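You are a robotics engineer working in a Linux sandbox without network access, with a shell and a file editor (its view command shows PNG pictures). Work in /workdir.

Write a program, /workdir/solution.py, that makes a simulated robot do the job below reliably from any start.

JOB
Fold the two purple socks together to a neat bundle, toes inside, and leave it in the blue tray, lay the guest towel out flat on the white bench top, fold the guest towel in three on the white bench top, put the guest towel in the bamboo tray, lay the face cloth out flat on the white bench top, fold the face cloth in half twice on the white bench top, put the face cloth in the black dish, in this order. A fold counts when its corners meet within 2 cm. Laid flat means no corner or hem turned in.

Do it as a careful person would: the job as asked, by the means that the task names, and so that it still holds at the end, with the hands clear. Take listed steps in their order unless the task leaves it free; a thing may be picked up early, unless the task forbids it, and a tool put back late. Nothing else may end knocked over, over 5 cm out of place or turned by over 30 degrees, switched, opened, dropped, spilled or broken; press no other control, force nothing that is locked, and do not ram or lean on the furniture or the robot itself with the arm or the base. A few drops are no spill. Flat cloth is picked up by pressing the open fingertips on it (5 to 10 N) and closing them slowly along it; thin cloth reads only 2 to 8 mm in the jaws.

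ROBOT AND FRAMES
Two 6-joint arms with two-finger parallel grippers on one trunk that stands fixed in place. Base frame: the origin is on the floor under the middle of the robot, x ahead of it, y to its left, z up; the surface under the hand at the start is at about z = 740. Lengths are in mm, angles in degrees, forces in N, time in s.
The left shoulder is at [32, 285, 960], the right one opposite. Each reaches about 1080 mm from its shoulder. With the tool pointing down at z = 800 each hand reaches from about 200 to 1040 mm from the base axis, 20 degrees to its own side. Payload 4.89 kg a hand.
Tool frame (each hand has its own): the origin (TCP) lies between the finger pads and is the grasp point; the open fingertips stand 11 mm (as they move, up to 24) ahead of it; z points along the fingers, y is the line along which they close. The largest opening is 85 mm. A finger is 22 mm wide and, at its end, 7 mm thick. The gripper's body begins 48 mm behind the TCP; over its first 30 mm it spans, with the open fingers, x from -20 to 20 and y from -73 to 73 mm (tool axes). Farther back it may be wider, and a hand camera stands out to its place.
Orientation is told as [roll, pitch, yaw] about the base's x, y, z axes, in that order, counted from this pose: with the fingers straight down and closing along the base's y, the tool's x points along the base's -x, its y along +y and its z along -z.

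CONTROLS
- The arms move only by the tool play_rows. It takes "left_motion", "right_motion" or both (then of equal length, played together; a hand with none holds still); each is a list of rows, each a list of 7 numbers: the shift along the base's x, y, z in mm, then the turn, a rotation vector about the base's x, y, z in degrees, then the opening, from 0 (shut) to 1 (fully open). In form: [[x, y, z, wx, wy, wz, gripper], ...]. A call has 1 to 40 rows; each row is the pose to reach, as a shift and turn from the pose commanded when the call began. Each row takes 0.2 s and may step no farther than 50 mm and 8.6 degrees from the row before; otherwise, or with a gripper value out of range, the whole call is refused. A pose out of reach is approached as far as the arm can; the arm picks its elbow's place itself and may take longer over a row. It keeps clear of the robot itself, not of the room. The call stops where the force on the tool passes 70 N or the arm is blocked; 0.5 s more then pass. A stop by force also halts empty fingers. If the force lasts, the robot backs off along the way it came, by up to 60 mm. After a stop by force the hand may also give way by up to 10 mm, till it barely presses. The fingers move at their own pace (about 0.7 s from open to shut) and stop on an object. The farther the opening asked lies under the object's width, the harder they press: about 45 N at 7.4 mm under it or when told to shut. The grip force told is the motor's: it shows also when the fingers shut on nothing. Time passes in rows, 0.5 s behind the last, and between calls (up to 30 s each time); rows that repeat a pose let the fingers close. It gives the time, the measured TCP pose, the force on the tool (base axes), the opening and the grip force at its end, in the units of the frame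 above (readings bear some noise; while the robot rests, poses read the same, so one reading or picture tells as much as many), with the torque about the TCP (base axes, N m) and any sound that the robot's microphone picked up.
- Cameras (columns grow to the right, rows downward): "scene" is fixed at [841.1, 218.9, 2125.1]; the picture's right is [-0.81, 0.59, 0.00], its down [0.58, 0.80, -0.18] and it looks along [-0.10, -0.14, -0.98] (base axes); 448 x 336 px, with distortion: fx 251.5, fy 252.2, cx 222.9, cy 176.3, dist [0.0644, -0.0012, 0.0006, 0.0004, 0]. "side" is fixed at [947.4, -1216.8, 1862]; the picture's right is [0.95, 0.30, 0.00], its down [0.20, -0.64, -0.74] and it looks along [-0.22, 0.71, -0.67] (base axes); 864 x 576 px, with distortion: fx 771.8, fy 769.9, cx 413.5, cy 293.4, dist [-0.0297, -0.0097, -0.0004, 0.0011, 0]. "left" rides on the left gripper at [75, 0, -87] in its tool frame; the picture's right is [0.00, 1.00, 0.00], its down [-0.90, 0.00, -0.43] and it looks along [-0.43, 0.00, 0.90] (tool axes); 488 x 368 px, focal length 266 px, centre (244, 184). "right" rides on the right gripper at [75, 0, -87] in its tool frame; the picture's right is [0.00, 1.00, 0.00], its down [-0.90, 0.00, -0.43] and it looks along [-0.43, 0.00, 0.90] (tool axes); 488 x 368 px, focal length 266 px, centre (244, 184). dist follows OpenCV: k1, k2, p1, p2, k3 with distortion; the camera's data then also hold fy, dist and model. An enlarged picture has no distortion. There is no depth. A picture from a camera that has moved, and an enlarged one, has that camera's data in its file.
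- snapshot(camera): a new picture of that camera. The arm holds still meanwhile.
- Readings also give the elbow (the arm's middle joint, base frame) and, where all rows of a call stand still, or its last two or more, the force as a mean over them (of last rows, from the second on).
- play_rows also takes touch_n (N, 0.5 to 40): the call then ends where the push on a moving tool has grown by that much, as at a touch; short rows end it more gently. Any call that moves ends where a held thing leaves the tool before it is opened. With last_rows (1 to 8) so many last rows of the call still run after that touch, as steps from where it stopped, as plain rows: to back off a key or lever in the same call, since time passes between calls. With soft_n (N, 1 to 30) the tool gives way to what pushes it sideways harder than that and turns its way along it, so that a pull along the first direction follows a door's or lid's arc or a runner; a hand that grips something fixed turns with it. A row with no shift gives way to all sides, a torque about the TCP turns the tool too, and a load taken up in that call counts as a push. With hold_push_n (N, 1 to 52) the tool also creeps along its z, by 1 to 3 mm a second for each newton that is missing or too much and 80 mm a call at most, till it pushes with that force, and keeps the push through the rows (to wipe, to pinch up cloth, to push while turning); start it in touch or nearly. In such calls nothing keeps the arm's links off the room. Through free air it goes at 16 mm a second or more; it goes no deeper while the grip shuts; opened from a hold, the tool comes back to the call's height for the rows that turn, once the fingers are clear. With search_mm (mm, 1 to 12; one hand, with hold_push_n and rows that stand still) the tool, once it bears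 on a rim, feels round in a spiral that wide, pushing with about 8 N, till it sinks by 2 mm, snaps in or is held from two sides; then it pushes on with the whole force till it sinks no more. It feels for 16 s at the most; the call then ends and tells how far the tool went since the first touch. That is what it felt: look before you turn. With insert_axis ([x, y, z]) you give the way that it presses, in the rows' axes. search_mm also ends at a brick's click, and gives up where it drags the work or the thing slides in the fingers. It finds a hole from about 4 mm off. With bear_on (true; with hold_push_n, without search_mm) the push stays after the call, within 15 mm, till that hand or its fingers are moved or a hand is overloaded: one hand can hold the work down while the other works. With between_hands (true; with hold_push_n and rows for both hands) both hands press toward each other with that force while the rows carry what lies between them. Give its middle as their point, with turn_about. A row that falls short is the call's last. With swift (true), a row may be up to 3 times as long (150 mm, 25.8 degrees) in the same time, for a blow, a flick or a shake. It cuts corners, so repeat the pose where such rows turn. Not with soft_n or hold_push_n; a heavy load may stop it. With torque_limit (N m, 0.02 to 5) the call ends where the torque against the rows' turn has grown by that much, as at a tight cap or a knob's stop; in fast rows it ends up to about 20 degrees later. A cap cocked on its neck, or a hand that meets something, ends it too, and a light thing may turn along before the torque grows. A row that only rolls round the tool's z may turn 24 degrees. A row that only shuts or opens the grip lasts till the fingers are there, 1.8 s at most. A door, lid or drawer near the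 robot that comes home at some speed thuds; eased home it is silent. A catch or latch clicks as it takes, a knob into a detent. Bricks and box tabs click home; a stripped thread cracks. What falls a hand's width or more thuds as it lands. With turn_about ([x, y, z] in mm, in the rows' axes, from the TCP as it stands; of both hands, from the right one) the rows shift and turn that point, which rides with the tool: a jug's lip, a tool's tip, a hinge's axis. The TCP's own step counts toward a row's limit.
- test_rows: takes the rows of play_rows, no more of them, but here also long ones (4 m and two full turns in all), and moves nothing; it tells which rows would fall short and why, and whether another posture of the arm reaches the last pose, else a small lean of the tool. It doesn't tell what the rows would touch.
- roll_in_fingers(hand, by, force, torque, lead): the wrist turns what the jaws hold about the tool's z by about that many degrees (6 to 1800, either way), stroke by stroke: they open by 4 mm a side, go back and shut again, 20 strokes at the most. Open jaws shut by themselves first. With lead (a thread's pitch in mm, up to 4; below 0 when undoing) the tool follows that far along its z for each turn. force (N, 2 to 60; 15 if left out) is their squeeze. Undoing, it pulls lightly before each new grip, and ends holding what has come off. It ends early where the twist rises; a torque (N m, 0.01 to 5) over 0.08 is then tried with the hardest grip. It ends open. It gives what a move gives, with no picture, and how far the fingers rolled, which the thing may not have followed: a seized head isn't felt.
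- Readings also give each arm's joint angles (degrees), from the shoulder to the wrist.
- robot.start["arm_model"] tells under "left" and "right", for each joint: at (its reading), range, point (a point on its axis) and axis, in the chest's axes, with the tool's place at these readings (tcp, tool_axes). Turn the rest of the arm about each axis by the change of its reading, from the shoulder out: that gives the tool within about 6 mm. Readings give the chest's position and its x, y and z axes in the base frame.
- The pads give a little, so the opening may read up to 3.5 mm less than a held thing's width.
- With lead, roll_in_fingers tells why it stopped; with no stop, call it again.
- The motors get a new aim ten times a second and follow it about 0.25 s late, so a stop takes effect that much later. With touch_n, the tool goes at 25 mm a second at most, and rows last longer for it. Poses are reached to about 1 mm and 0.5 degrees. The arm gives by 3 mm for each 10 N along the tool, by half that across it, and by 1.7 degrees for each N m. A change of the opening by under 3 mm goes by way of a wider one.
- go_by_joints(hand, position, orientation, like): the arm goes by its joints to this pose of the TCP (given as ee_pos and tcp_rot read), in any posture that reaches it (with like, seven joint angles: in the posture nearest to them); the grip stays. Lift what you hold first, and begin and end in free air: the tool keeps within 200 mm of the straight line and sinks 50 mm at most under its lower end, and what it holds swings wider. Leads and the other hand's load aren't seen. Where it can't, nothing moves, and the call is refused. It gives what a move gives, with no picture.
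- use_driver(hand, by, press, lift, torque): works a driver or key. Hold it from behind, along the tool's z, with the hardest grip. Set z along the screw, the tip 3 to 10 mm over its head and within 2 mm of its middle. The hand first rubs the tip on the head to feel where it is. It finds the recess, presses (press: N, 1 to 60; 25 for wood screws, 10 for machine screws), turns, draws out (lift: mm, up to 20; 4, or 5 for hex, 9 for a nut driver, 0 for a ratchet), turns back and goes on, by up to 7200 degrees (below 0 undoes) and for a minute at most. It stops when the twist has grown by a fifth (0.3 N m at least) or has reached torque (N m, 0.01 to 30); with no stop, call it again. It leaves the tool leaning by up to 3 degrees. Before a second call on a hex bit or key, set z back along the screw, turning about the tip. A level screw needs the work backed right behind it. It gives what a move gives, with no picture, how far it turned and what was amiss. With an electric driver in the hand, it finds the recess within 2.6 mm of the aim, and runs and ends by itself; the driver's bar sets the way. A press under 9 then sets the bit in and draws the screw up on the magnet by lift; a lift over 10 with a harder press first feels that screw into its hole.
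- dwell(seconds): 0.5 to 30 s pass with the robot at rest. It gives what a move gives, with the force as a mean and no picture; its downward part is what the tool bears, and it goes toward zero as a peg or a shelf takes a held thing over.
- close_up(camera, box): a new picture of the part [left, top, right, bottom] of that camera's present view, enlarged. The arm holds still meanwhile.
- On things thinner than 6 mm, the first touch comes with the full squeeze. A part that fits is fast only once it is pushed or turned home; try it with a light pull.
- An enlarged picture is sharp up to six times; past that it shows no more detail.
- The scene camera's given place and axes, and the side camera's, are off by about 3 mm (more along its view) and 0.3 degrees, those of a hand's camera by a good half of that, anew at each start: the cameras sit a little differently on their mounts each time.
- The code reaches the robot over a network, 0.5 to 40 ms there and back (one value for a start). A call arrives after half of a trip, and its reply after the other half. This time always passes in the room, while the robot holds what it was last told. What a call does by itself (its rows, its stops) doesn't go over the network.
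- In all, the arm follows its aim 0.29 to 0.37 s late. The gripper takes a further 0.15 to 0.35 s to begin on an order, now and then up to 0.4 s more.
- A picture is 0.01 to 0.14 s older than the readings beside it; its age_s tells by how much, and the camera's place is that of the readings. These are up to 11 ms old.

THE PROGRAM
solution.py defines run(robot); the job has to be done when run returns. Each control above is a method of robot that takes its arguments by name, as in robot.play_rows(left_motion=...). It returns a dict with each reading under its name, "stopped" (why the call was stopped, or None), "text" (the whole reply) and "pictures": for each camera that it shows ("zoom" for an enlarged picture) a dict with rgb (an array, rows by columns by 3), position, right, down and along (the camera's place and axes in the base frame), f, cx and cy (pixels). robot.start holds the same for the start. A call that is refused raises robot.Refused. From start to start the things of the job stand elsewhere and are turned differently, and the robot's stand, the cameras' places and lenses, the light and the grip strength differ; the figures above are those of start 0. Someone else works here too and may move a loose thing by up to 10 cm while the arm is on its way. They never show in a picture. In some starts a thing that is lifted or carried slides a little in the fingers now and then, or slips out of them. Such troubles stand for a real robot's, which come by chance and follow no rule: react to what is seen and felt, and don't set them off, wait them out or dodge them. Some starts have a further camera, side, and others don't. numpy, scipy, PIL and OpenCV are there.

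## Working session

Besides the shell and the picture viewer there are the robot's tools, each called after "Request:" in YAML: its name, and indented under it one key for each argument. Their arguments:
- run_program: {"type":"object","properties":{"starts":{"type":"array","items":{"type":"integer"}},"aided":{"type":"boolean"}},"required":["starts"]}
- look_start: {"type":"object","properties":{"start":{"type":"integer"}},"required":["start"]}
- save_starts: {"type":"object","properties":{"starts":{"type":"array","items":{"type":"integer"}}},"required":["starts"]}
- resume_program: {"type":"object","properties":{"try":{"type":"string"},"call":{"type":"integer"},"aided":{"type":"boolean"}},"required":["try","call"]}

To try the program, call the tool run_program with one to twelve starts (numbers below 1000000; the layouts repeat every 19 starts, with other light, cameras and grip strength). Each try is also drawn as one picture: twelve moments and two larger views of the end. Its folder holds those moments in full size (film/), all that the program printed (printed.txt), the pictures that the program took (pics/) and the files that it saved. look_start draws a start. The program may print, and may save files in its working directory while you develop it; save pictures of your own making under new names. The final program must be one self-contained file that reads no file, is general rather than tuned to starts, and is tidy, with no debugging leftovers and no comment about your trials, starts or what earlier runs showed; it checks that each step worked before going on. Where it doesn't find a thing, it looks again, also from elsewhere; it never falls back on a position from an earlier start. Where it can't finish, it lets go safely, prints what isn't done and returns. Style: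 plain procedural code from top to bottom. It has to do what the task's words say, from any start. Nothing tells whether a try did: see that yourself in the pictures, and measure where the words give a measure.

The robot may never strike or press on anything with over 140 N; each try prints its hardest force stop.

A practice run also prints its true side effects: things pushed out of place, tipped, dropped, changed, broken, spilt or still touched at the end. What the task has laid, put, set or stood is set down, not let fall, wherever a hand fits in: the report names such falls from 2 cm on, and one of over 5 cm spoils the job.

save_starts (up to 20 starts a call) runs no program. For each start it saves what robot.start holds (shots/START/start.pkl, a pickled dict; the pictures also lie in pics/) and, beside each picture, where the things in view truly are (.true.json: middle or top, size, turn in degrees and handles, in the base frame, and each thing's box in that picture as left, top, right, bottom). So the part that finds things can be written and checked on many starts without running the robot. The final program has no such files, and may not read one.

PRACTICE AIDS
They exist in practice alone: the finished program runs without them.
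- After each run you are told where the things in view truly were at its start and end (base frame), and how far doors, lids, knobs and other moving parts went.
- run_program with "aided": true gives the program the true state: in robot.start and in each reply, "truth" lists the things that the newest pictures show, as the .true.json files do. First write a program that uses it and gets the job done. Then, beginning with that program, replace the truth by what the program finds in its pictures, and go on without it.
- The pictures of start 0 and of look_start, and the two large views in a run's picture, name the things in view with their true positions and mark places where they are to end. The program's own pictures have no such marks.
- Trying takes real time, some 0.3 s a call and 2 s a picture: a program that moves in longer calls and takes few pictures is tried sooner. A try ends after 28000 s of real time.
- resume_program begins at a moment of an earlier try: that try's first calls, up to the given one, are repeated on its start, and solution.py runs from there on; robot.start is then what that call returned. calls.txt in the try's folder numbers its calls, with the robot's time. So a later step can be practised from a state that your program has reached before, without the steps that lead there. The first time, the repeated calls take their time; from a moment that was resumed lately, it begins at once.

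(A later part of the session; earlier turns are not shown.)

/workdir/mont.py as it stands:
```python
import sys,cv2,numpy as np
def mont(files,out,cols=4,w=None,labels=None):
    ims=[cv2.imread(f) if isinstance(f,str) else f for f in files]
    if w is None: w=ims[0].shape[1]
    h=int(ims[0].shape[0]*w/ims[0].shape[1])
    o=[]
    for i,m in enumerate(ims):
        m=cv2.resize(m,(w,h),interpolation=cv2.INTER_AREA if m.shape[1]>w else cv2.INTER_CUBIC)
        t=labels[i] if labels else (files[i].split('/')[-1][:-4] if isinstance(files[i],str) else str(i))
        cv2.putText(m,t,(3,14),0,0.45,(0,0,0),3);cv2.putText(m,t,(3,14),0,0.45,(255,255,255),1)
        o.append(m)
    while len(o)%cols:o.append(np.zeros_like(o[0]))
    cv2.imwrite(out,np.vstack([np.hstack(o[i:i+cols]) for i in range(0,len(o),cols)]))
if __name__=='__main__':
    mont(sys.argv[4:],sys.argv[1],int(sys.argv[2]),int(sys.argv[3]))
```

Request:
run_program:
  starts: [0]
  aided: true

```text
start 0: the program ran to its end; ended at 18 s after 16 calls; force stops 0; side effects: bed sock is still touched; picture: runs/002_start0/film.png
truly, at the start (base frame, mm): sock tray top [716.0, 524.0, 745.0], turned -87.0 degrees; purple sock middle [669.0, -16.0, 742.0]; purple sock middle [927.0, -29.0, 742.0]; guest towel middle [737.0, -423.0, 777.0]; white bench top top [938.0, 33.0, 740.0], turned -90.0 degrees; bath tray top [941.0, 442.0, 745.0], turned -89.0 degrees; face cloth middle [854.0, -410.0, 767.0]; cloth dish top [708.0, 313.0, 745.0], turned -90.0 degrees; brown laundry basket middle [771.0, -367.0, 772.0], turned -90.0 degrees; black dish middle [708.0, 313.0, 751.0], turned -90.0 degrees
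truly, at the end (base frame, mm): sock tray top [716.0, 524.0, 745.0], turned -87.0 degrees; purple sock middle [663.0, 105.0, 1016.0]; purple sock middle [927.0, -29.0, 742.0]; guest towel middle [737.0, -423.0, 777.0]; white bench top top [938.0, 33.0, 740.0], turned -90.0 degrees; bath tray top [941.0, 442.0, 745.0], turned -89.0 degrees; face cloth middle [854.0, -410.0, 767.0]; cloth dish top [708.0, 313.0, 745.0], turned -90.0 degrees; brown laundry basket middle [771.0, -367.0, 772.0], turned -90.0 degrees
3]
left_mean force: [-0.3, 0.11, 7.36]
left_torque: [0.0, 0.01, 0.0]
left_width: 3.4
left_grasp_force: 44.1
left_joint angles: [15.1, 40.5, 0.0, 94.0, 134.6, 89.8, 15.4]
left_elbow: [324.8, 339.6, 1281.9]
right_ee_pos: [759.1, -400.9, 980.2]
right_tcp_rot: [0.3, 20.0, 0.1]
right_wrist_force: [-0.3, -0.8, 0.2]
right_mean force: [0.13, 0.08, -0.09]
right_torque: [-0.02, -0.04, -0.01]
right_width: 85.1
right_grasp_force: 0.1
right_joint angles: [-8.6, 42.3, 0.0, 52.6, 75.1, 92.7, -8.1]
right_elbow: [341.3, -455.6, 1275.6]
left joints allow a turn about the tool's z of: [190.0, -160.0]
chest position: [-0.1, 0.1, 960.0]
chest axes: [[1.0, 0.0, 0.0001], [0.0, 1.0, 0.0], [-0.0001, 0.0, 1.0]]
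lift t 15.7 ('left', [658.5, 117.7, 861.6], [-0.2, 0.2, 0.2], 'F', [0.0, -0.8, 0.7], 'w', 3.4, 44.6) ('right', [759.2, -400.8, 980.0], [0.3, 20.0, 0.1], 'F', [-0.8, 0.0, -0.7], 'w', 85.1, 0.0) real 489.8
lift t 17.9 ('left', [657.0, 119.5, 1163.7], [-0.1, 0.2, 0.2], 'F', [-0.1, 0.4, -0.2], 'w', 3.4, 45.1) ('right', [759.3, -400.8, 979.9], [0.3, 20.0, 0.1], 'F', [0.2, -0.4, 0.1], 'w', 85.1, 0.1) real 503.2
[{'name': 'sock tray', 'top': [716.0, 524.0, 745.0], 'size': [160.0, 160.0], 'yaw': -87.0}, {'name': 'purple sock', 'centre': [669.0, -16.0, 742.0], 'corners': [[724.0, -181.0, 745.0], [783.0, -167.0, 746.0], [688.0, 165.0, 742.0], [607.0, 176.0, 742.0]], 'top_z': 750.0}, {'name': 'purple sock', 'centre': [927.0, -29.0, 742.0], 'corners': [[883.0, -197.0, 745.0], [977.0, 167.0, 742.0], [898.0, 150.0, 745.0], [822.0, -187.0, 743.0]], 'top_z': 749.0}, {'name': 'guest towel', 'centre': [737.0, -423.0, 777.0], 'corners': [[727.0, -502.0, 784.0], [824.0, -490.0, 747.0], [761.0, -343.0, 751.0], [649.0, -359.0, 748.0]], 'top_z': 826.0}, {'name': 'white bench top', 'top': [938.0, 33.0, 740.0], 'size': [1190.0, 710.0], 'yaw': -90.0}, {'name': 'bath tray', 'top': [941.0, 442.0, 745.0], 'size': [330.0, 200.0], 'yaw': -89.0}, {'name': 'face cloth', 'centre': [854.0, -410.0, 767.0], 'corners': [[857.0, -510.0, 769.0], [899.0, -505.0, 756.0], [806.0, -272.0, 751.0], [785.0, -286.0, 747.0]], 'top_z': 807.0}, {'name': 'cloth dish', 'top': [708.0, 313.0, 745.0], 'size': [170.0, 170.0], 'yaw': -90.0}, {'name': 'brown laundry basket', 'centre': [771.0, -367.0, 772.0], 'size': [300.0, 335.0, 65.0], 'yaw': -90.0, 'tilt': 0, 'foot_top_z': [740.0, 805.0]}, {'name': 'black dish', 'centre': [708.0, 313.0, 751.0], 'size': [180.0, 180.0, 22.0], 'yaw': -90.0, 'tilt': 0, 'foot_top_z': [740.0, 762.0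]}]
```

```bash
cd /workdir; ls
```

```text
mont.py
pics
runs
shots
solution.py
src
start0
v
```

```bash
cd /workdir; ls -R runs | head -80; cat runs/002_start0/printed.txt; cat runs/002_start0/calls.txt
```

```text
runs:
002_start0

runs/002_start0:
calls.txt
film
film.png
pics
printed.txt
solution.py

runs/002_start0/film:
00_0s.png
01_0s.png
02_8s.png
03_8s.png
04_8s.png
05_8s.png
06_14s.png
07_14s.png
08_14s.png
09_14s.png
10_18s.png
11_18s.png

runs/002_start0/pics:
000_left.json
000_left.png
000_right.json
000_right.png
000_scene.json
000_scene.png
000_side.json
000_side.png
002_right.json
002_right.png
003_zoom.json
003_zoom.png
004_zoom.json
004_zoom.png
005_zoom.json
005_zoom.png
007_zoom.json
007_zoom.png
013_left.json
013_left.png
015_left.json
015_left.png
016_zoom.json
016_zoom.png
018_side.json
018_side.png
start t 0.0 ('left', [528.9, 186.1, 1093.4], [0.0, 0.0, 0.0], 'F', [-0.4, 0.4, 0.4], 'w', 85.3, 0.0) ('right', [609.1, -424.6, 1060.2], [0.0, 0.0, 0.0], 'F', [-0.4, 0.1, -0.9], 'w', 85.1, 0.1) real 439.9
a t 2.6 ('left', [699.0, 250.2, 1100.7], [-0.2, 14.8, -0.1], 'F', [-0.3, 1.0, 0.6], 'w', 85.3, 0.1) ('right', [759.5, -400.5, 979.7], [0.3, 20.0, 0.1], 'F', [0.2, 0.6, 0.0], 'w', 85.1, 0.1) real 443.9
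time_s: 2.6
left_ee_pos: [699.0, 250.2, 1100.7]
left_tcp_rot: [-0.2, 14.8, -0.1]
left_wrist_force: [-0.3, 1.0, 0.6]
left_torque: [-0.02, 0.01, -0.01]
left_width: 85.3
left_grasp_force: 0.1
left_joint angles: [2.8, 31.4, 0.0, 53.1, 69.7, 89.1, 2.7]
left_elbow: [280.0, 400.1, 1323.8]
right_ee_pos: [759.5, -400.5, 979.7]
right_tcp_rot: [0.3, 20.0, 0.1]
right_wrist_force: [0.2, 0.6, 0.0]
right_torque: [-0.02, 0.0, 0.01]
right_width: 85.1
right_grasp_force: 0.1
right_joint angles: [-8.5, 42.3, 0.0, 52.5, 75.1, 92.6, -8.1]
right_elbow: [340.3, -454.5, 1275.6]
left joints allow a turn about the tool's z of: [170.0, -170.0]
right joints allow a turn about the tool's z of: [180.0, -160.0]
chest position: [-0.0, 0.1, 960.0]
chest axes: [[1.0, 0.0, 0.0], [0.0, 1.0, 0.0], [0.0, 0.0, 1.0]]
['stopped', 'text', 'time_s', 'left_ee_pos', 'left_tcp_rot', 'left_wrist_force', 'left_torque', 'left_width', 'left_grasp_force', 'left_joint angles', 'left_elbow', 'right_ee_pos', 'right_tcp_rot', 'right_wrist_force', 'right_torque', 'right_width', 'right_grasp_force', 'right_joint angles', 'right_elbow', "left joints allow a turn about the tool's z of", "right joints allow a turn about the tool's z of", 'chest position', 'chest axes', 'truth', 'pictures'] []
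taken ['right']
 t 2.6 ('left', [699.0, 250.2, 1100.7], [-0.2, 14.8, -0.1], 'F', [-0.3, 1.0, 0.6], 'w', 85.3, 0.1) ('right', [759.5, -400.5, 979.7], [0.3, 20.0, 0.1], 'F', [0.2, 0.6, 0.0], 'w', 85.1, 0.1) real 445.0
2.00 times; it has an f, cx and cy of its own {'position': array([ 718.3, -401. , 1087.6]), 'right': array([2.0e-04, 1.0e+00, 5.1e-03]), 'down': array([ 9.954e-01, -7.000e-04,  9.570e-02]), 'along': array([ 0.0957,  0.005 , -0.9953]), 'f': 532.9, 'cx': 244.0, 'cy': 288.0, 'age_s': 0.048, 'rgb': (368, 488, 3)}
 t 2.6 ('left', [699.0, 250.2, 1100.7], [-0.2, 14.8, -0.1], 'F', [-0.3, 1.0, 0.6], 'w', 85.3, 0.1) ('right', [759.5, -400.5, 979.7], [0.3, 20.0, 0.1], 'F', [0.2, 0.6, 0.0], 'w', 85.1, 0.1) real 445.8
1.00 times; it has an f, cx and cy of its own {'position': array([ 718.3, -401. , 1087.6]), 'right': array([2.0e-04, 1.0e+00, 5.1e-03]), 'down': array([ 9.954e-01, -7.000e-04,  9.570e-02]), 'along': array([ 0.0957,  0.005 , -0.9953]), 'f': 266.5, 'cx': 244.0, 'cy': 184.0, 'age_s': 0.054, 'rgb': (368, 488, 3)}
 t 2.6 ('left', [699.0, 250.2, 1100.7], [-0.2, 14.8, -0.1], 'F', [-0.3, 1.0, 0.6], 'w', 85.3, 0.1) ('right', [759.5, -400.5, 979.7], [0.3, 20.0, 0.1], 'F', [0.2, 0.6, 0.0], 'w', 85.1, 0.1) real 446.7
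1.47 times; it has an f, cx and cy of its own {'position': array([ 841.1,  218.9, 2125.1]), 'right': array([-0.8087,  0.5882,  0.    ]), 'down': array([ 0.5789,  0.7959, -0.177 ]), 'along': array([-0.1041, -0.1431, -0.9842]), 'f': 370.2, 'cx': 249.5, 'cy': 140.0, 'age_s': 0.056, 'rgb': (333, 448, 3)}
 t 2.6 ('left', [699.0, 250.2, 1100.7], [-0.2, 14.8, -0.1], 'F', [-0.3, 1.0, 0.6], 'w', 85.3, 0.1) ('right', [759.5, -400.5, 979.7], [0.3, 20.0, 0.1], 'F', [0.2, 0.6, 0.0], 'w', 85.1, 0.1) real 447.5
 t 4.7 ('left', [736.1, 53.4, 1060.1], [0.0, 18.6, -0.1], 'F', [-0.1, -0.2, -0.4], 'w', 85.3, 0.1) ('right', [759.3, -400.7, 980.1], [0.3, 20.0, 0.1], 'F', [0.7, -0.4, -0.2], 'w', 85.1, 0.0) real 451.6
above t 7.9 ('left', [656.8, 120.4, 790.1], [0.0, 0.5, 0.2], 'F', [-0.6, 1.0, 0.3], 'w', 50.8, 0.0) ('right', [759.2, -400.9, 980.1], [0.3, 20.0, 0.1], 'F', [0.2, -0.7, -0.5], 'w', 85.1, 0.1) real 455.7
stopped stopped in row 5 (left hand): the force on the tool changed by as much as was asked; the commanded pose now lies on the row's line, as far along as the tool got
touch t 10.0 ('left', [657.5, 118.7, 763.2], [0.0, 0.4, 0.2], 'F', [-0.7, -0.4, 2.2], 'w', 51.9, 0.0) ('right', [759.2, -400.8, 980.0], [0.3, 20.0, 0.1], 'F', [0.6, -0.3, 0.3], 'w', 85.1, 0.0) real 461.5
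time_s: 10.0
left_ee_pos: [657.5, 118.7, 763.2]
left_tcp_rot: [0.0, 0.4, 0.2]
left_wrist_force: [-0.7, -0.4, 2.2]
left_torque: [0.05, 0.04, 0.0]
left_width: 51.9
left_grasp_force: 0.0
left_joint angles: [15.2, 40.9, 0.0, 93.7, 134.2, 89.9, 15.4]
left_elbow: [326.8, 340.9, 1279.6]
right_ee_pos: [759.2, -400.8, 980.0]
right_tcp_rot: [0.3, 20.0, 0.1]
right_wrist_force: [0.6, -0.3, 0.3]
right_torque: [-0.02, -0.01, 0.03]
right_width: 85.1
right_grasp_force: 0.0
right_joint angles: [-8.5, 42.3, 0.0, 52.6, 75.1, 92.7, -8.1]
right_elbow: [341.3, -455.6, 1275.6]
left joints allow a turn about the tool's z of: [190.0, -160.0]
chest position: [-0.0, 0.1, 960.0]
chest axes: [[1.0, 0.0, 0.0], [0.0, 1.0, 0.0], [0.0, 0.0, 1.0]]
stopped in row 5 (left hand): the force on the tool changed by as much as was asked; the commanded pose now lies on the row's line, as far along as the tool got
pinch t 14.4 ('left', [657.4, 118.3, 766.4], [-0.2, 0.0, 0.2], 'F', [0.0, 0.3, 6.3], 'w', 3.4, 44.1) ('right', [759.1, -400.9, 980.2], [0.3, 20.0, 0.1], 'F', [-0.3, -0.8, 0.2], 'w', 85.1, 0.1) real 482.7
time_s: 14.4
left_ee_pos: [657.4, 118.3, 766.4]
left_tcp_rot: [-0.2, 0.0, 0.2]
left_wrist_force: [0.0, 0.3, 6.3]
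left_mean force: [-0.3, 0.11, 7.36]
left_torque: [0.0, 0.01, 0.0]
left_width: 3.4
left_grasp_force: 44.1
left_joint angles: [15.1, 40.5, 0.0, 94.0, 134.6, 89.8, 15.4]
left_elbow: [324.8, 339.6, 1281.9]
right_ee_pos: [759.1, -400.9, 980.2]
right_tcp_rot: [0.3, 20.0, 0.1]
right_wrist_force: [-0.3, -0.8, 0.2]
right_mean force: [0.13, 0.08, -0.09]
right_torque: [-0.02, -0.04, -0.01]
right_width: 85.1
right_grasp_force: 0.1
right_joint angles: [-8.6, 42.3, 0.0, 52.6, 75.1, 92.7, -8.1]
right_elbow: [341.3, -455.6, 1275.6]
left joints allow a turn about the tool's z of: [190.0, -160.0]
chest position: [-0.1, 0.1, 960.0]
chest axes: [[1.0, 0.0, 0.0001], [0.0, 1.0, 0.0], [-0.0001, 0.0, 1.0]]
lift t 15.7 ('left', [658.5, 117.7, 861.6], [-0.2, 0.2, 0.2], 'F', [0.0, -0.8, 0.7], 'w', 3.4, 44.6) ('right', [759.2, -400.8, 980.0], [0.3, 20.0, 0.1], 'F', [-0.8, 0.0, -0.7], 'w', 85.1, 0.0) real 489.8
lift t 17.9 ('left', [657.0, 119.5, 1163.7], [-0.1, 0.2, 0.2], 'F', [-0.1, 0.4, -0.2], 'w', 3.4, 45.1) ('right', [759.3, -400.8, 979.9], [0.3, 20.0, 0.1], 'F', [0.2, -0.4, 0.1], 'w', 85.1, 0.1) real 503.2
[{'name': 'sock tray', 'top': [716.0, 524.0, 745.0], 'size': [160.0, 160.0], 'yaw': -87.0}, {'name': 'purple sock', 'centre': [669.0, -16.0, 742.0], 'corners': [[724.0, -181.0, 745.0], [783.0, -167.0, 746.0], [688.0, 165.0, 742.0], [607.0, 176.0, 742.0]], 'top_z': 750.0}, {'name': 'purple sock', 'centre': [927.0, -29.0, 742.0], 'corners': [[883.0, -197.0, 745.0], [977.0, 167.0, 742.0], [898.0, 150.0, 745.0], [822.0, -187.0, 743.0]], 'top_z': 749.0}, {'name': 'guest towel', 'centre': [737.0, -423.0, 777.0], 'corners': [[727.0, -502.0, 784.0], [824.0, -490.0, 747.0], [761.0, -343.0, 751.0], [649.0, -359.0, 748.0]], 'top_z': 826.0}, {'name': 'white bench top', 'top': [938.0, 33.0, 740.0], 'size':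 [1190.0, 710.0], 'yaw': -90.0}, {'name': 'bath tray', 'top': [941.0, 442.0, 745.0], 'size': [330.0, 200.0], 'yaw': -89.0}, {'name': 'face cloth', 'centre': [854.0, -410.0, 767.0], 'corners': [[857.0, -510.0, 769.0], [899.0, -505.0, 756.0], [806.0, -272.0, 751.0], [785.0, -286.0, 747.0]], 'top_z': 807.0}, {'name': 'cloth dish', 'top': [708.0, 313.0, 745.0], 'size': [170.0, 170.0], 'yaw': -90.0}, {'name': 'brown laundry basket', 'centre': [771.0, -367.0, 772.0], 'size': [300.0, 335.0, 65.0], 'yaw': -90.0, 'tilt': 0, 'foot_top_z': [740.0, 805.0]}, {'name': 'black dish', 'centre': [708.0, 313.0, 751.0], 'size': [180.0, 180.0, 22.0], 'yaw': -90.0, 'tilt': 0, 'foot_top_z': [740.0, 762.0]}]
1 2.6 s play_rows
2 2.6 s snapshot
3 2.7 s close_up
4 2.7 s close_up
5 2.7 s close_up
6 4.7 s play_rows
7 4.7 s close_up
8 7.9 s play_rows
9 10.0 s play_rows
10 14.4 s play_rows
11 14.5 s snapshot
12 15.7 s play_rows
13 15.8 s snapshot
14 15.8 s close_up
15 17.9 s play_rows
16 17.9 s snapshot
```

View /workdir/runs/002_start0/film.png

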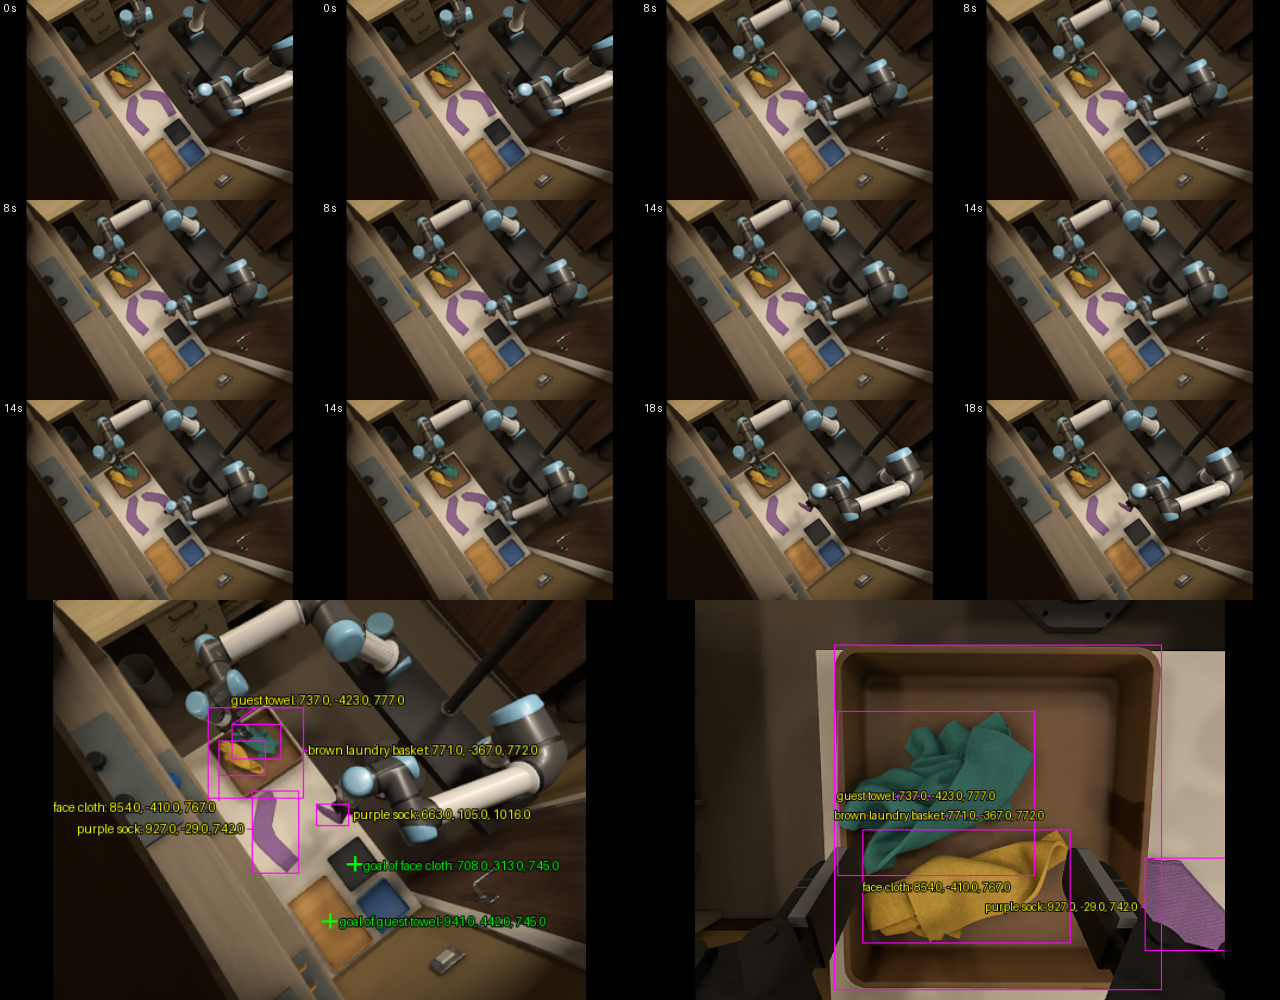

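```bash
cd /workdir; P=runs/002_start0/pics; python3 mont.py v/a.png 3 640 $P/002_right.png $P/003_zoom.png $P/007_zoom.png $P/013_left.png $P/015_left.png $P/016_zoom.png
```

```text
(no output)
```

View /workdir/v/a.png

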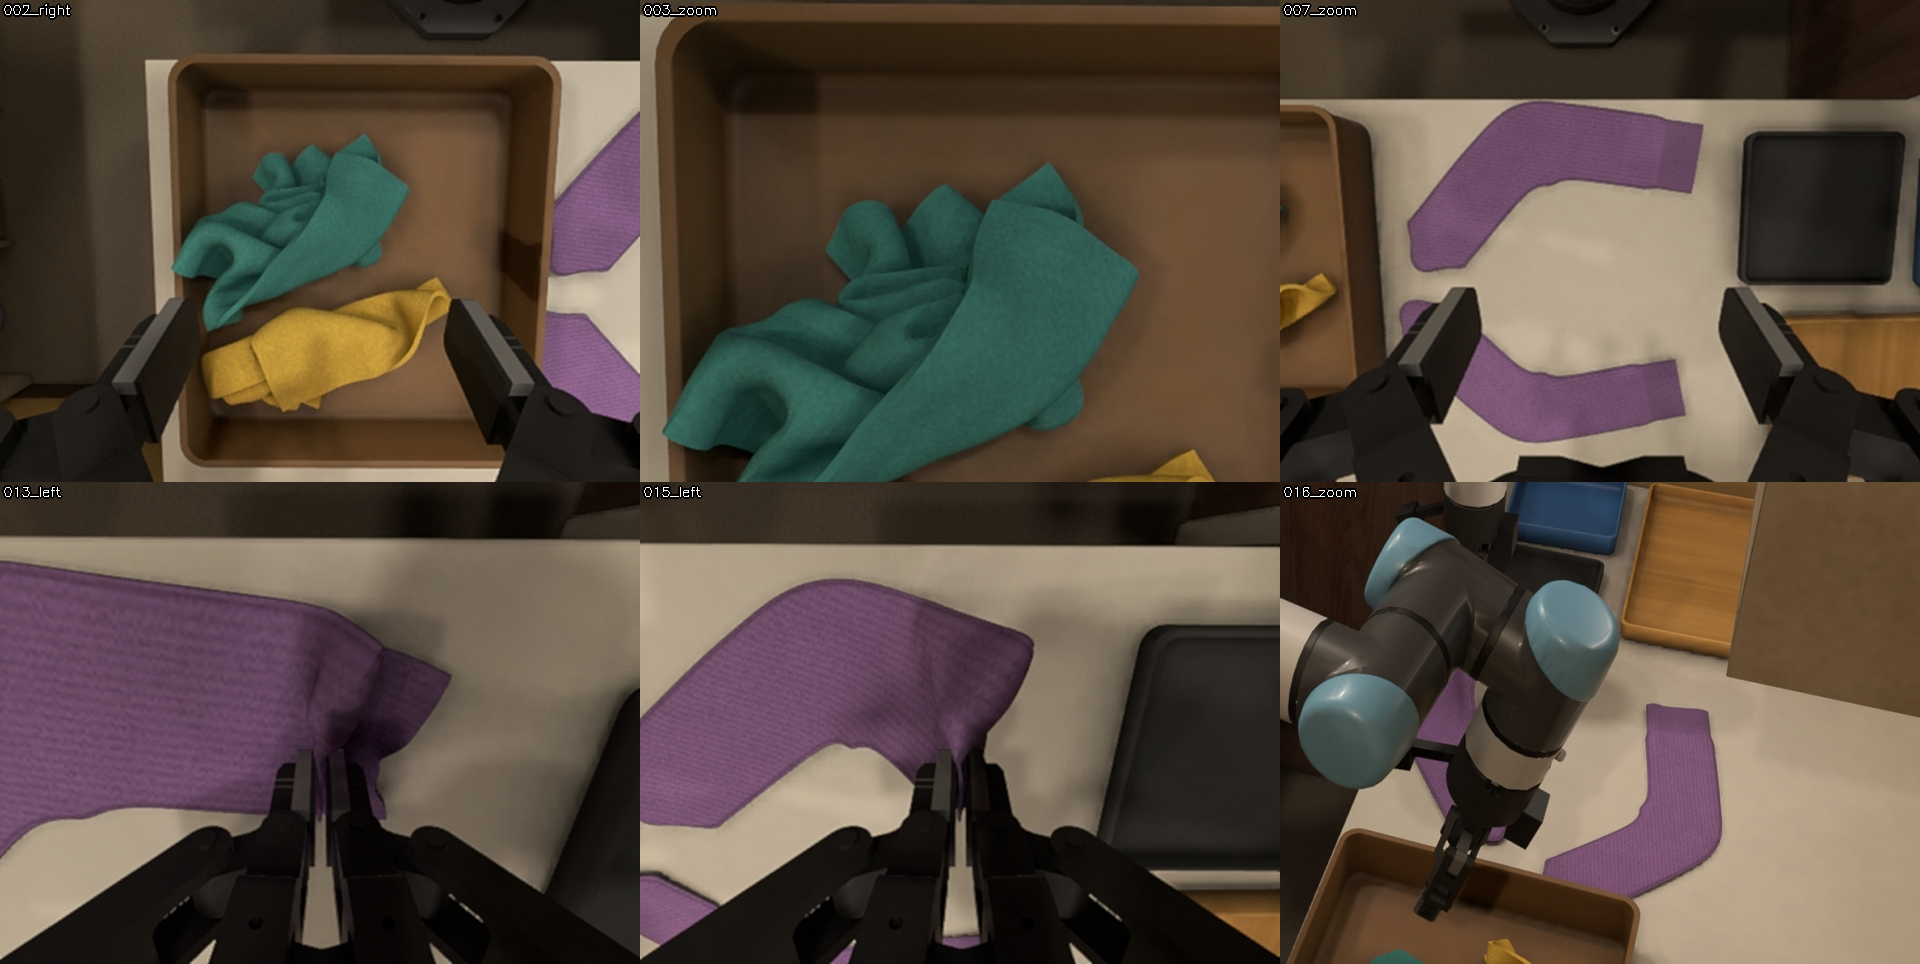

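```bash
cd /workdir; python3 mont.py v/a.png 2 864 shots/1/pics/000_side.png shots/7/pics/000_side.png shots/11/pics/000_side.png shots/3/pics/000_side.png; which gcc g++ cc clang; python3 -c "import numba" ; python3 -c "import mujoco"; python3 -c "import matplotlib; print('mpl')"; python3 -c "import sklearn"; python3 -c "import skimage"; python3 --version
```

```text
Python 3.13.15which: no gcc in (/usr/local/sbin:/usr/local/bin:/usr/sbin:/usr/bin:/sbin:/bin)
which: no g++ in (/usr/local/sbin:/usr/local/bin:/usr/sbin:/usr/bin:/sbin:/bin)
which: no cc in (/usr/local/sbin:/usr/local/bin:/usr/sbin:/usr/bin:/sbin:/bin)
which: no clang in (/usr/local/sbin:/usr/local/bin:/usr/sbin:/usr/bin:/sbin:/bin)
Traceback (most recent call last):
  File "<string>", line 1, in <module>
    import numba
ModuleNotFoundError: No module named 'numba'
Traceback (most recent call last):
  File "<string>", line 1, in <module>
    import matplotlib; print('mpl')
    ^^^^^^^^^^^^^^^^^
ModuleNotFoundError: No module named 'matplotlib'
Traceback (most recent call last):
  File "<string>", line 1, in <module>
    import sklearn
ModuleNotFoundError: No module named 'sklearn'
Traceback (most recent call last):
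  File "<string>", line 1, in <module>
    import skimage
ModuleNotFoundError: No module named 'skimage'
```

View /workdir/v/a.png

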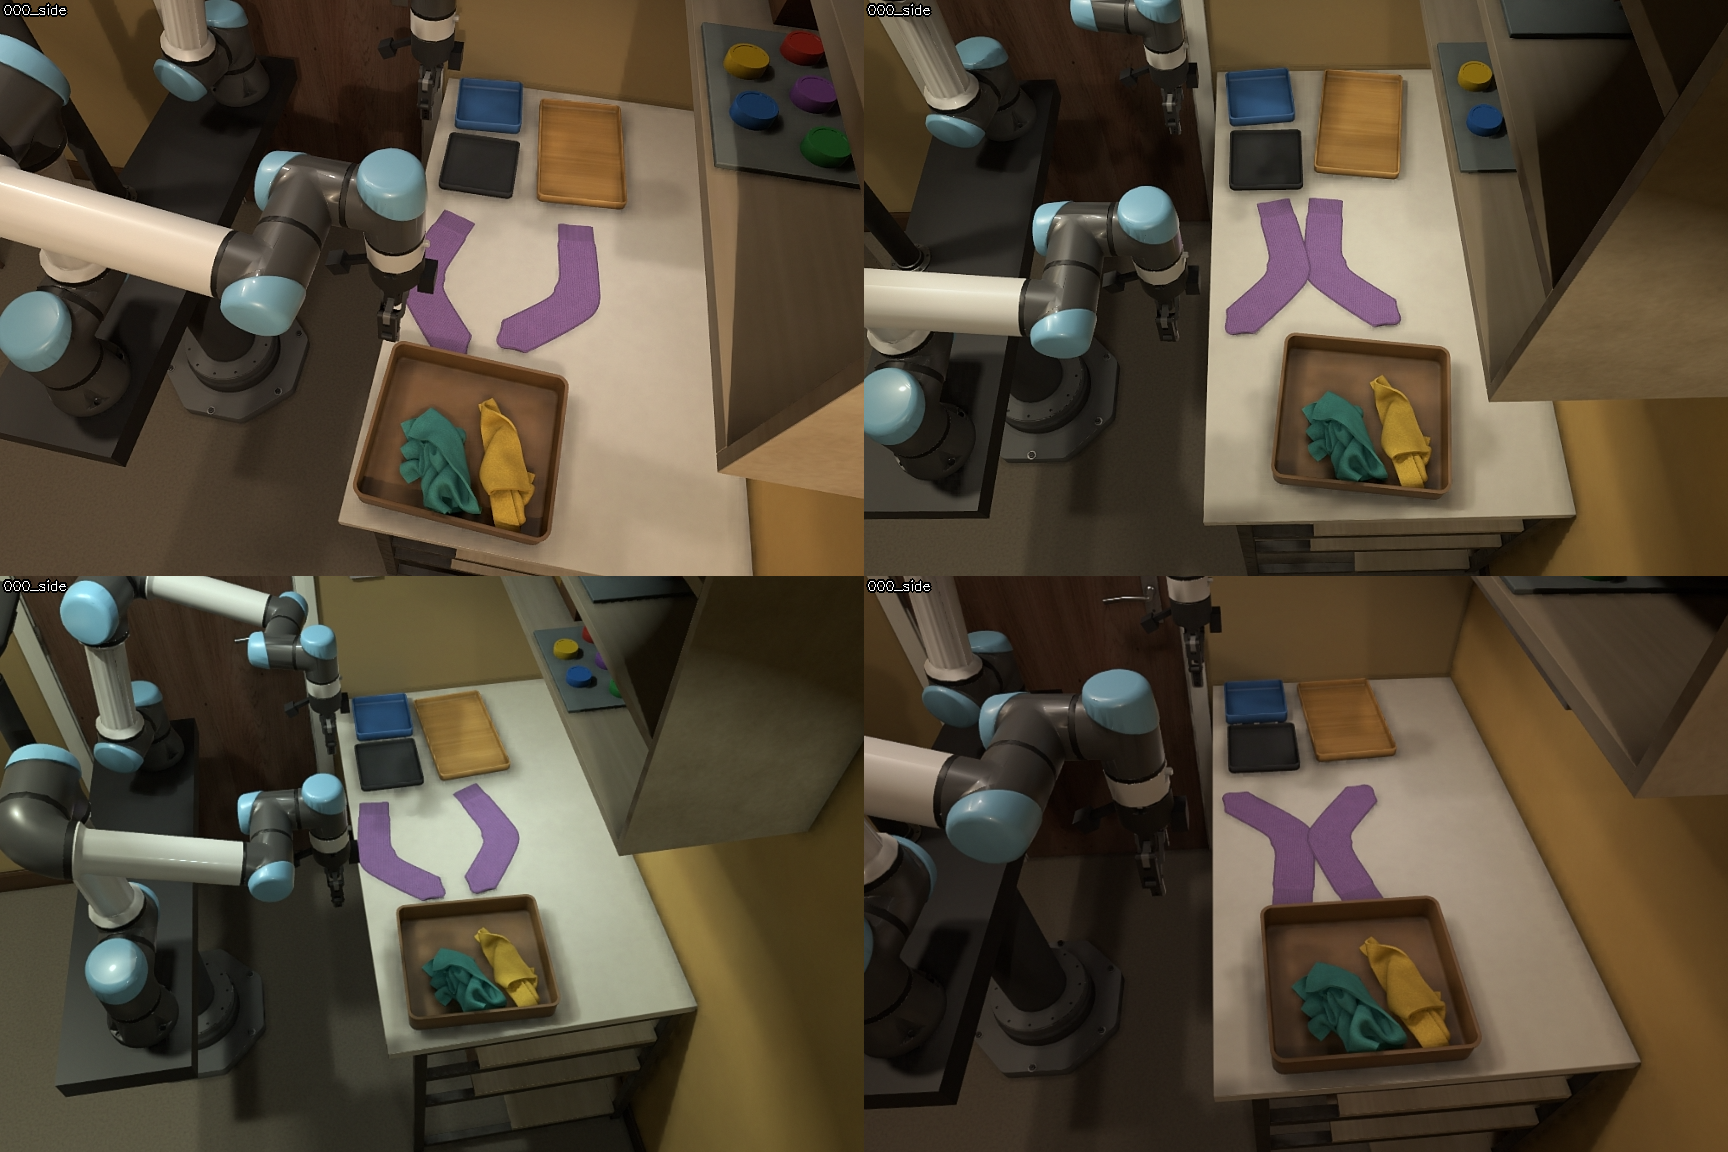

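```bash
cd /workdir; python3 -c "
import pickle,numpy as np
A=np.zeros((3,3));b=np.zeros(3)
for s,(u,v) in {1:(718,470),7:(1488-864,401),11:(619,855-576),3:(1637-864,796-576)}.items():
    c=pickle.load(open(f'shots/{s}/start.pkl','rb'))['pictures']['side']
    d=c['along']+c['right']*(u-c['cx'])/c['f']+c['down']*(v-c['cy'])/c['fy'];d/=np.linalg.norm(d)
    M=np.eye(3)-np.outer(d,d);A+=M;b+=M@c['position']
print('cabinet corner',np.linalg.solve(A,b))
for s in range(19):
    P=pickle.load(open(f'shots/{s}/start.pkl','rb'))['pictures'];print(s,P['scene']['position'],P['scene']['f'],P['scene']['rgb'].shape,P['side']['position'],P['left']['f'],P['left']['rgb'].shape, 'dist' in P['left'])
"
```

```text
cabinet corner [ 963.91703126 -567.31692814 1363.00703624]
0 [ 841.1  218.9 2125.1] 251.5 (336, 448, 3) [  947.4 -1216.8  1862. ] 266.5 (368, 488, 3) False
1 [ 707.7  399.9 2073.2] 287.3 (336, 448, 3) [ 746.4 -741.1 1855.1] 266.5 (368, 488, 3) False
2 [ 907.1  125.8 2129.1] 411.0 (336, 448, 3) [ 727.1 -782.8 1808.9] 266.5 (368, 488, 3) False
3 [ 697.8 -370.  2037.5] 303.9 (336, 448, 3) [ 653.3 -879.4 1667.9] 266.5 (368, 488, 3) False
4 [ 966.3  388.2 2077.3] 327.8 (336, 448, 3) [ 508.8 -771.6 1764.9] 266.5 (368, 488, 3) False
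5 [ 638.8   53.5 2121. ] 346.8 (336, 448, 3) [  781.  -1152.9  1943.9] 266.5 (368, 488, 3) False
6 [ 905.2  276.1 2104.5] 337.0 (336, 448, 3) [ 951.4 -683.  1891. ] 266.5 (368, 488, 3) False
7 [ 805.1  219.4 2105. ] 249.0 (336, 448, 3) [ 715.3 -873.6 2168.4] 266.5 (368, 488, 3) False
8 [ 806.4  325.7 2083.2] 255.7 (336, 448, 3) [  942.1 -1019.7  1492.8] 266.5 (368, 488, 3) False
9 [ 718.8 -351.9 2051.9] 296.8 (336, 448, 3) [  754.1 -1309.2  1694.5] 266.5 (368, 488, 3) False
10 [ 658.  -424.6 2037.4] 328.2 (336, 448, 3) [ 628.8 -966.2 1587.7] 266.5 (368, 488, 3) False
11 [ 681.5 -381.7 2039.8] 315.1 (336, 448, 3) [  508.  -1276.1  2331.1] 266.5 (368, 488, 3) False
12 [ 737.3   74.8 2123.1] 284.4 (336, 448, 3) [ 864.2 -831.8 1765.8] 266.5 (368, 488, 3) False
13 [ 797.1  243.6 2105.2] 258.8 (336, 448, 3) [ 996.9 -978.4 1561.8] 266.5 (368, 488, 3) False
14 [ 761.3  433.  2062.9] 278.1 (336, 448, 3) [  790.4 -1310.1  1718.3] 266.5 (368, 488, 3) False
15 [ 916.1  190.7 2123.6] 366.3 (336, 448, 3) [  862.4 -1026.1  2072.5] 266.5 (368, 488, 3) False
16 [ 816.3   97.4 2118.3] 270.3 (336, 448, 3) [ 688.2 -670.8 1874.9] 266.5 (368, 488, 3) False
17 [ 710.1 -264.1 2082.7] 312.7 (336, 448, 3) [  679.2 -1007.8  2066.3] 266.5 (368, 488, 3) False
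18 [ 784.5 -349.8 2074.7] 327.2 (336, 448, 3) [ 681.4 -959.3 2122.5] 266.5 (368, 488, 3) False
```

```bash
cd /workdir; python3 mont.py v/a.png 2 896 shots/0/pics/000_scene.png shots/4/pics/000_scene.png shots/8/pics/000_scene.png shots/16/pics/000_scene.png
```

```text
(no output)
```

View /workdir/v/a.png

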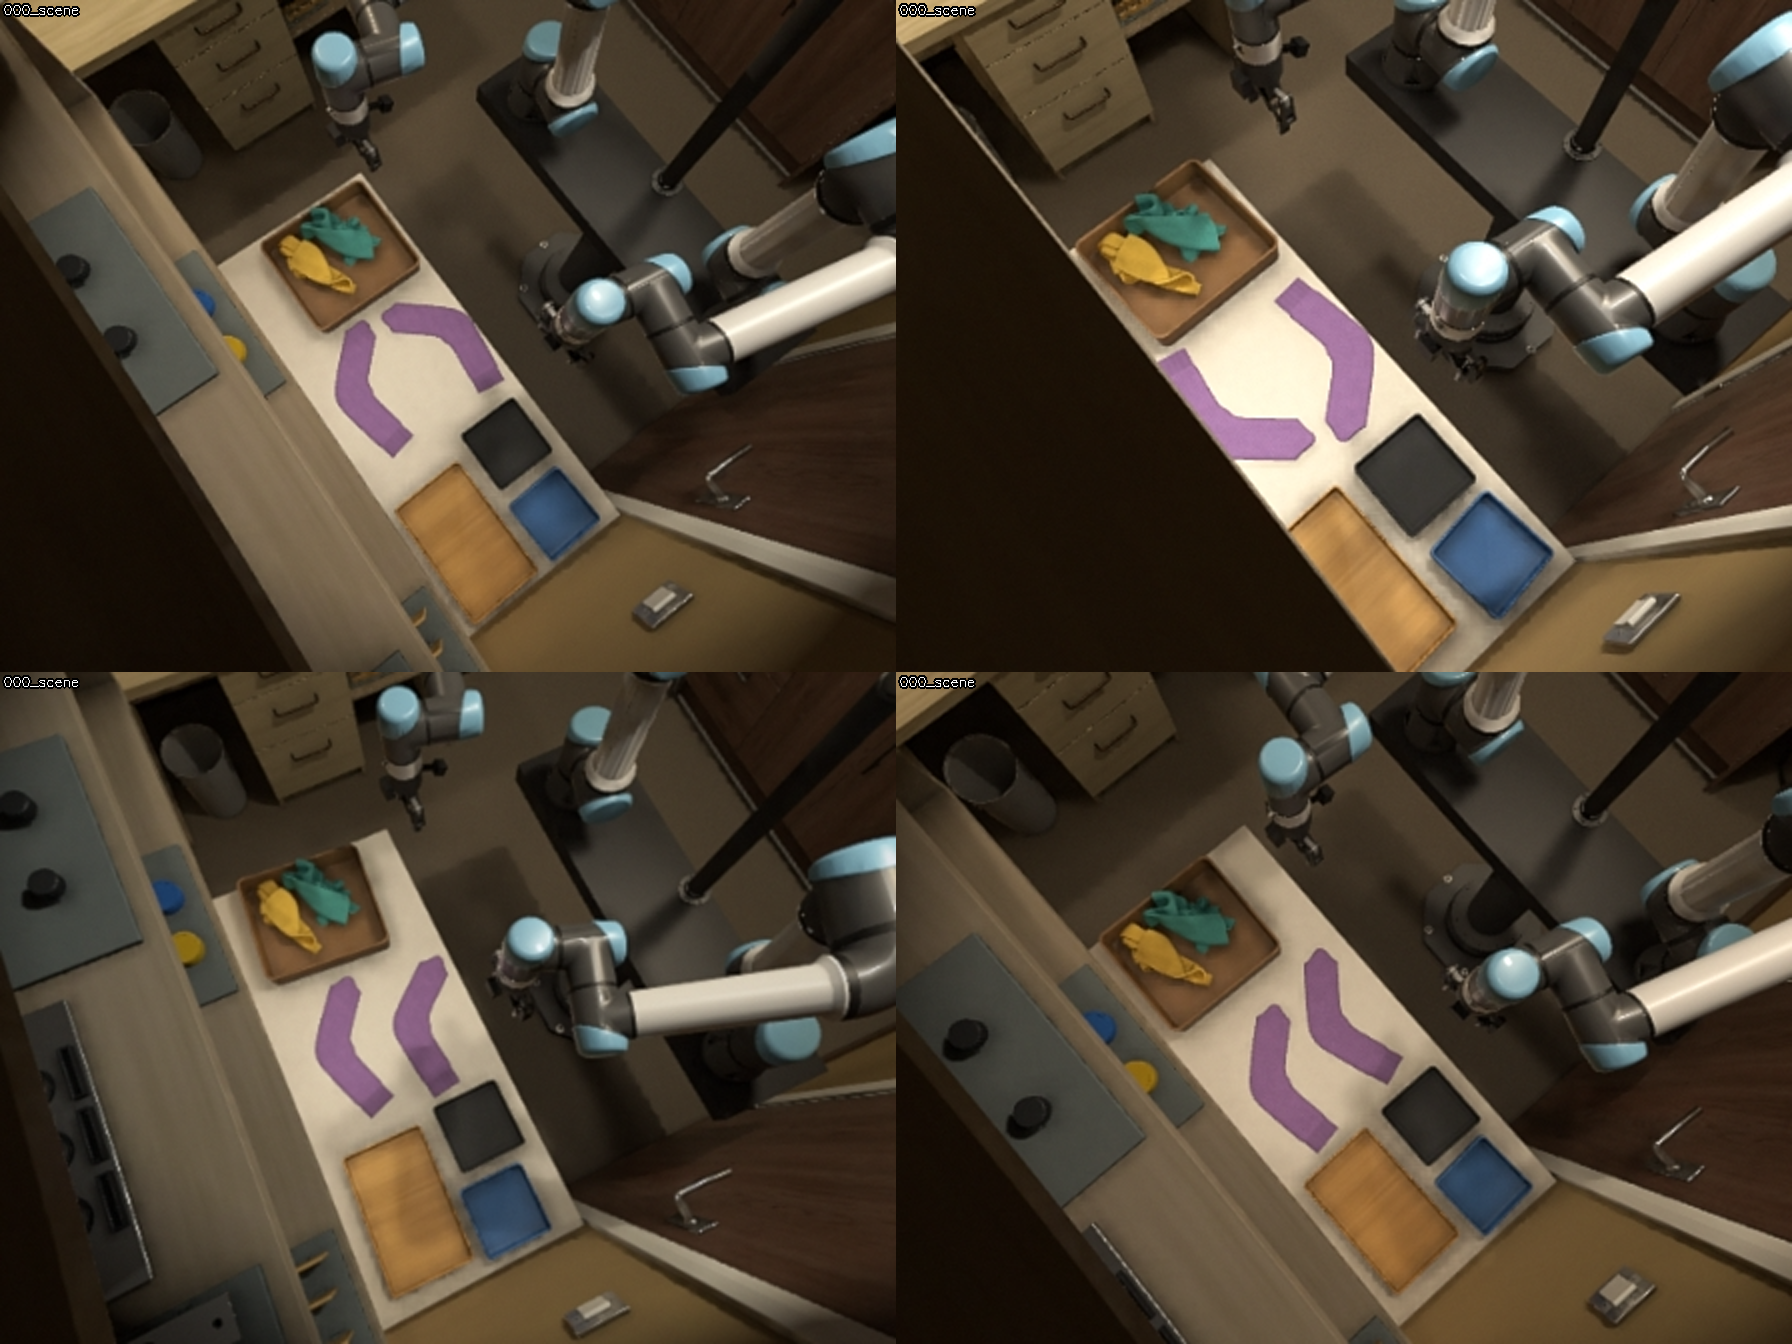

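```bash
cd /workdir; cat > tri.py <<'E'
import pickle,numpy as np,cv2
def tri(obs,cam='scene'):
    A=np.zeros((3,3));b=np.zeros(3)
    for s,(u,v) in obs.items():
        c=pickle.load(open(f'shots/{s}/start.pkl','rb'))['pictures'][cam]
        K=np.array([[c['f'],0,c['cx']],[0,c['fy'],c['cy']],[0,0,1]])
        x,y=cv2.undistortPoints(np.array([[[u,v]]],float),K,c['dist']).ravel()
        d=c['along']+c['right']*x+c['down']*y;d/=np.linalg.norm(d)
        M=np.eye(3)-np.outer(d,d);A+=M;b+=M@c['position']
    return np.linalg.solve(A,b).round()
f=lambda *p:{s:((u%896)/2,(v%672)/2) for s,(u,v) in zip((0,4,8,16),p)}
print('switch',tri(f((662,604),(1641,620),(597,1313),(1622,1297))))
print('handle tip',tri(f((750,447),(1731,429),(731,1171),(1700,1109))))
print('handle elbow',tri(f((708,480),(1682,475),(677,1199),(1654,1150))))
print('handle plate',tri(f((722,500),(1706,501),(692,1226),(1677,1170))))
print('pole',tri(f((667,182),(1582,150),(692,890),(1587,810))))
print('beam corner',tri(f((478,90),(1347,57),(517,765),(1371,713))))
E
python3 tri.py
```

```text
switch [ 703.  645. 1197.]
handle tip [ 319.  602. 1013.]
handle elbow [ 443.  599. 1024.]
handle plate [ 443.  650. 1022.]
pole [-134.  -13.  725.]
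beam corner [ 159. -552.  792.]
```

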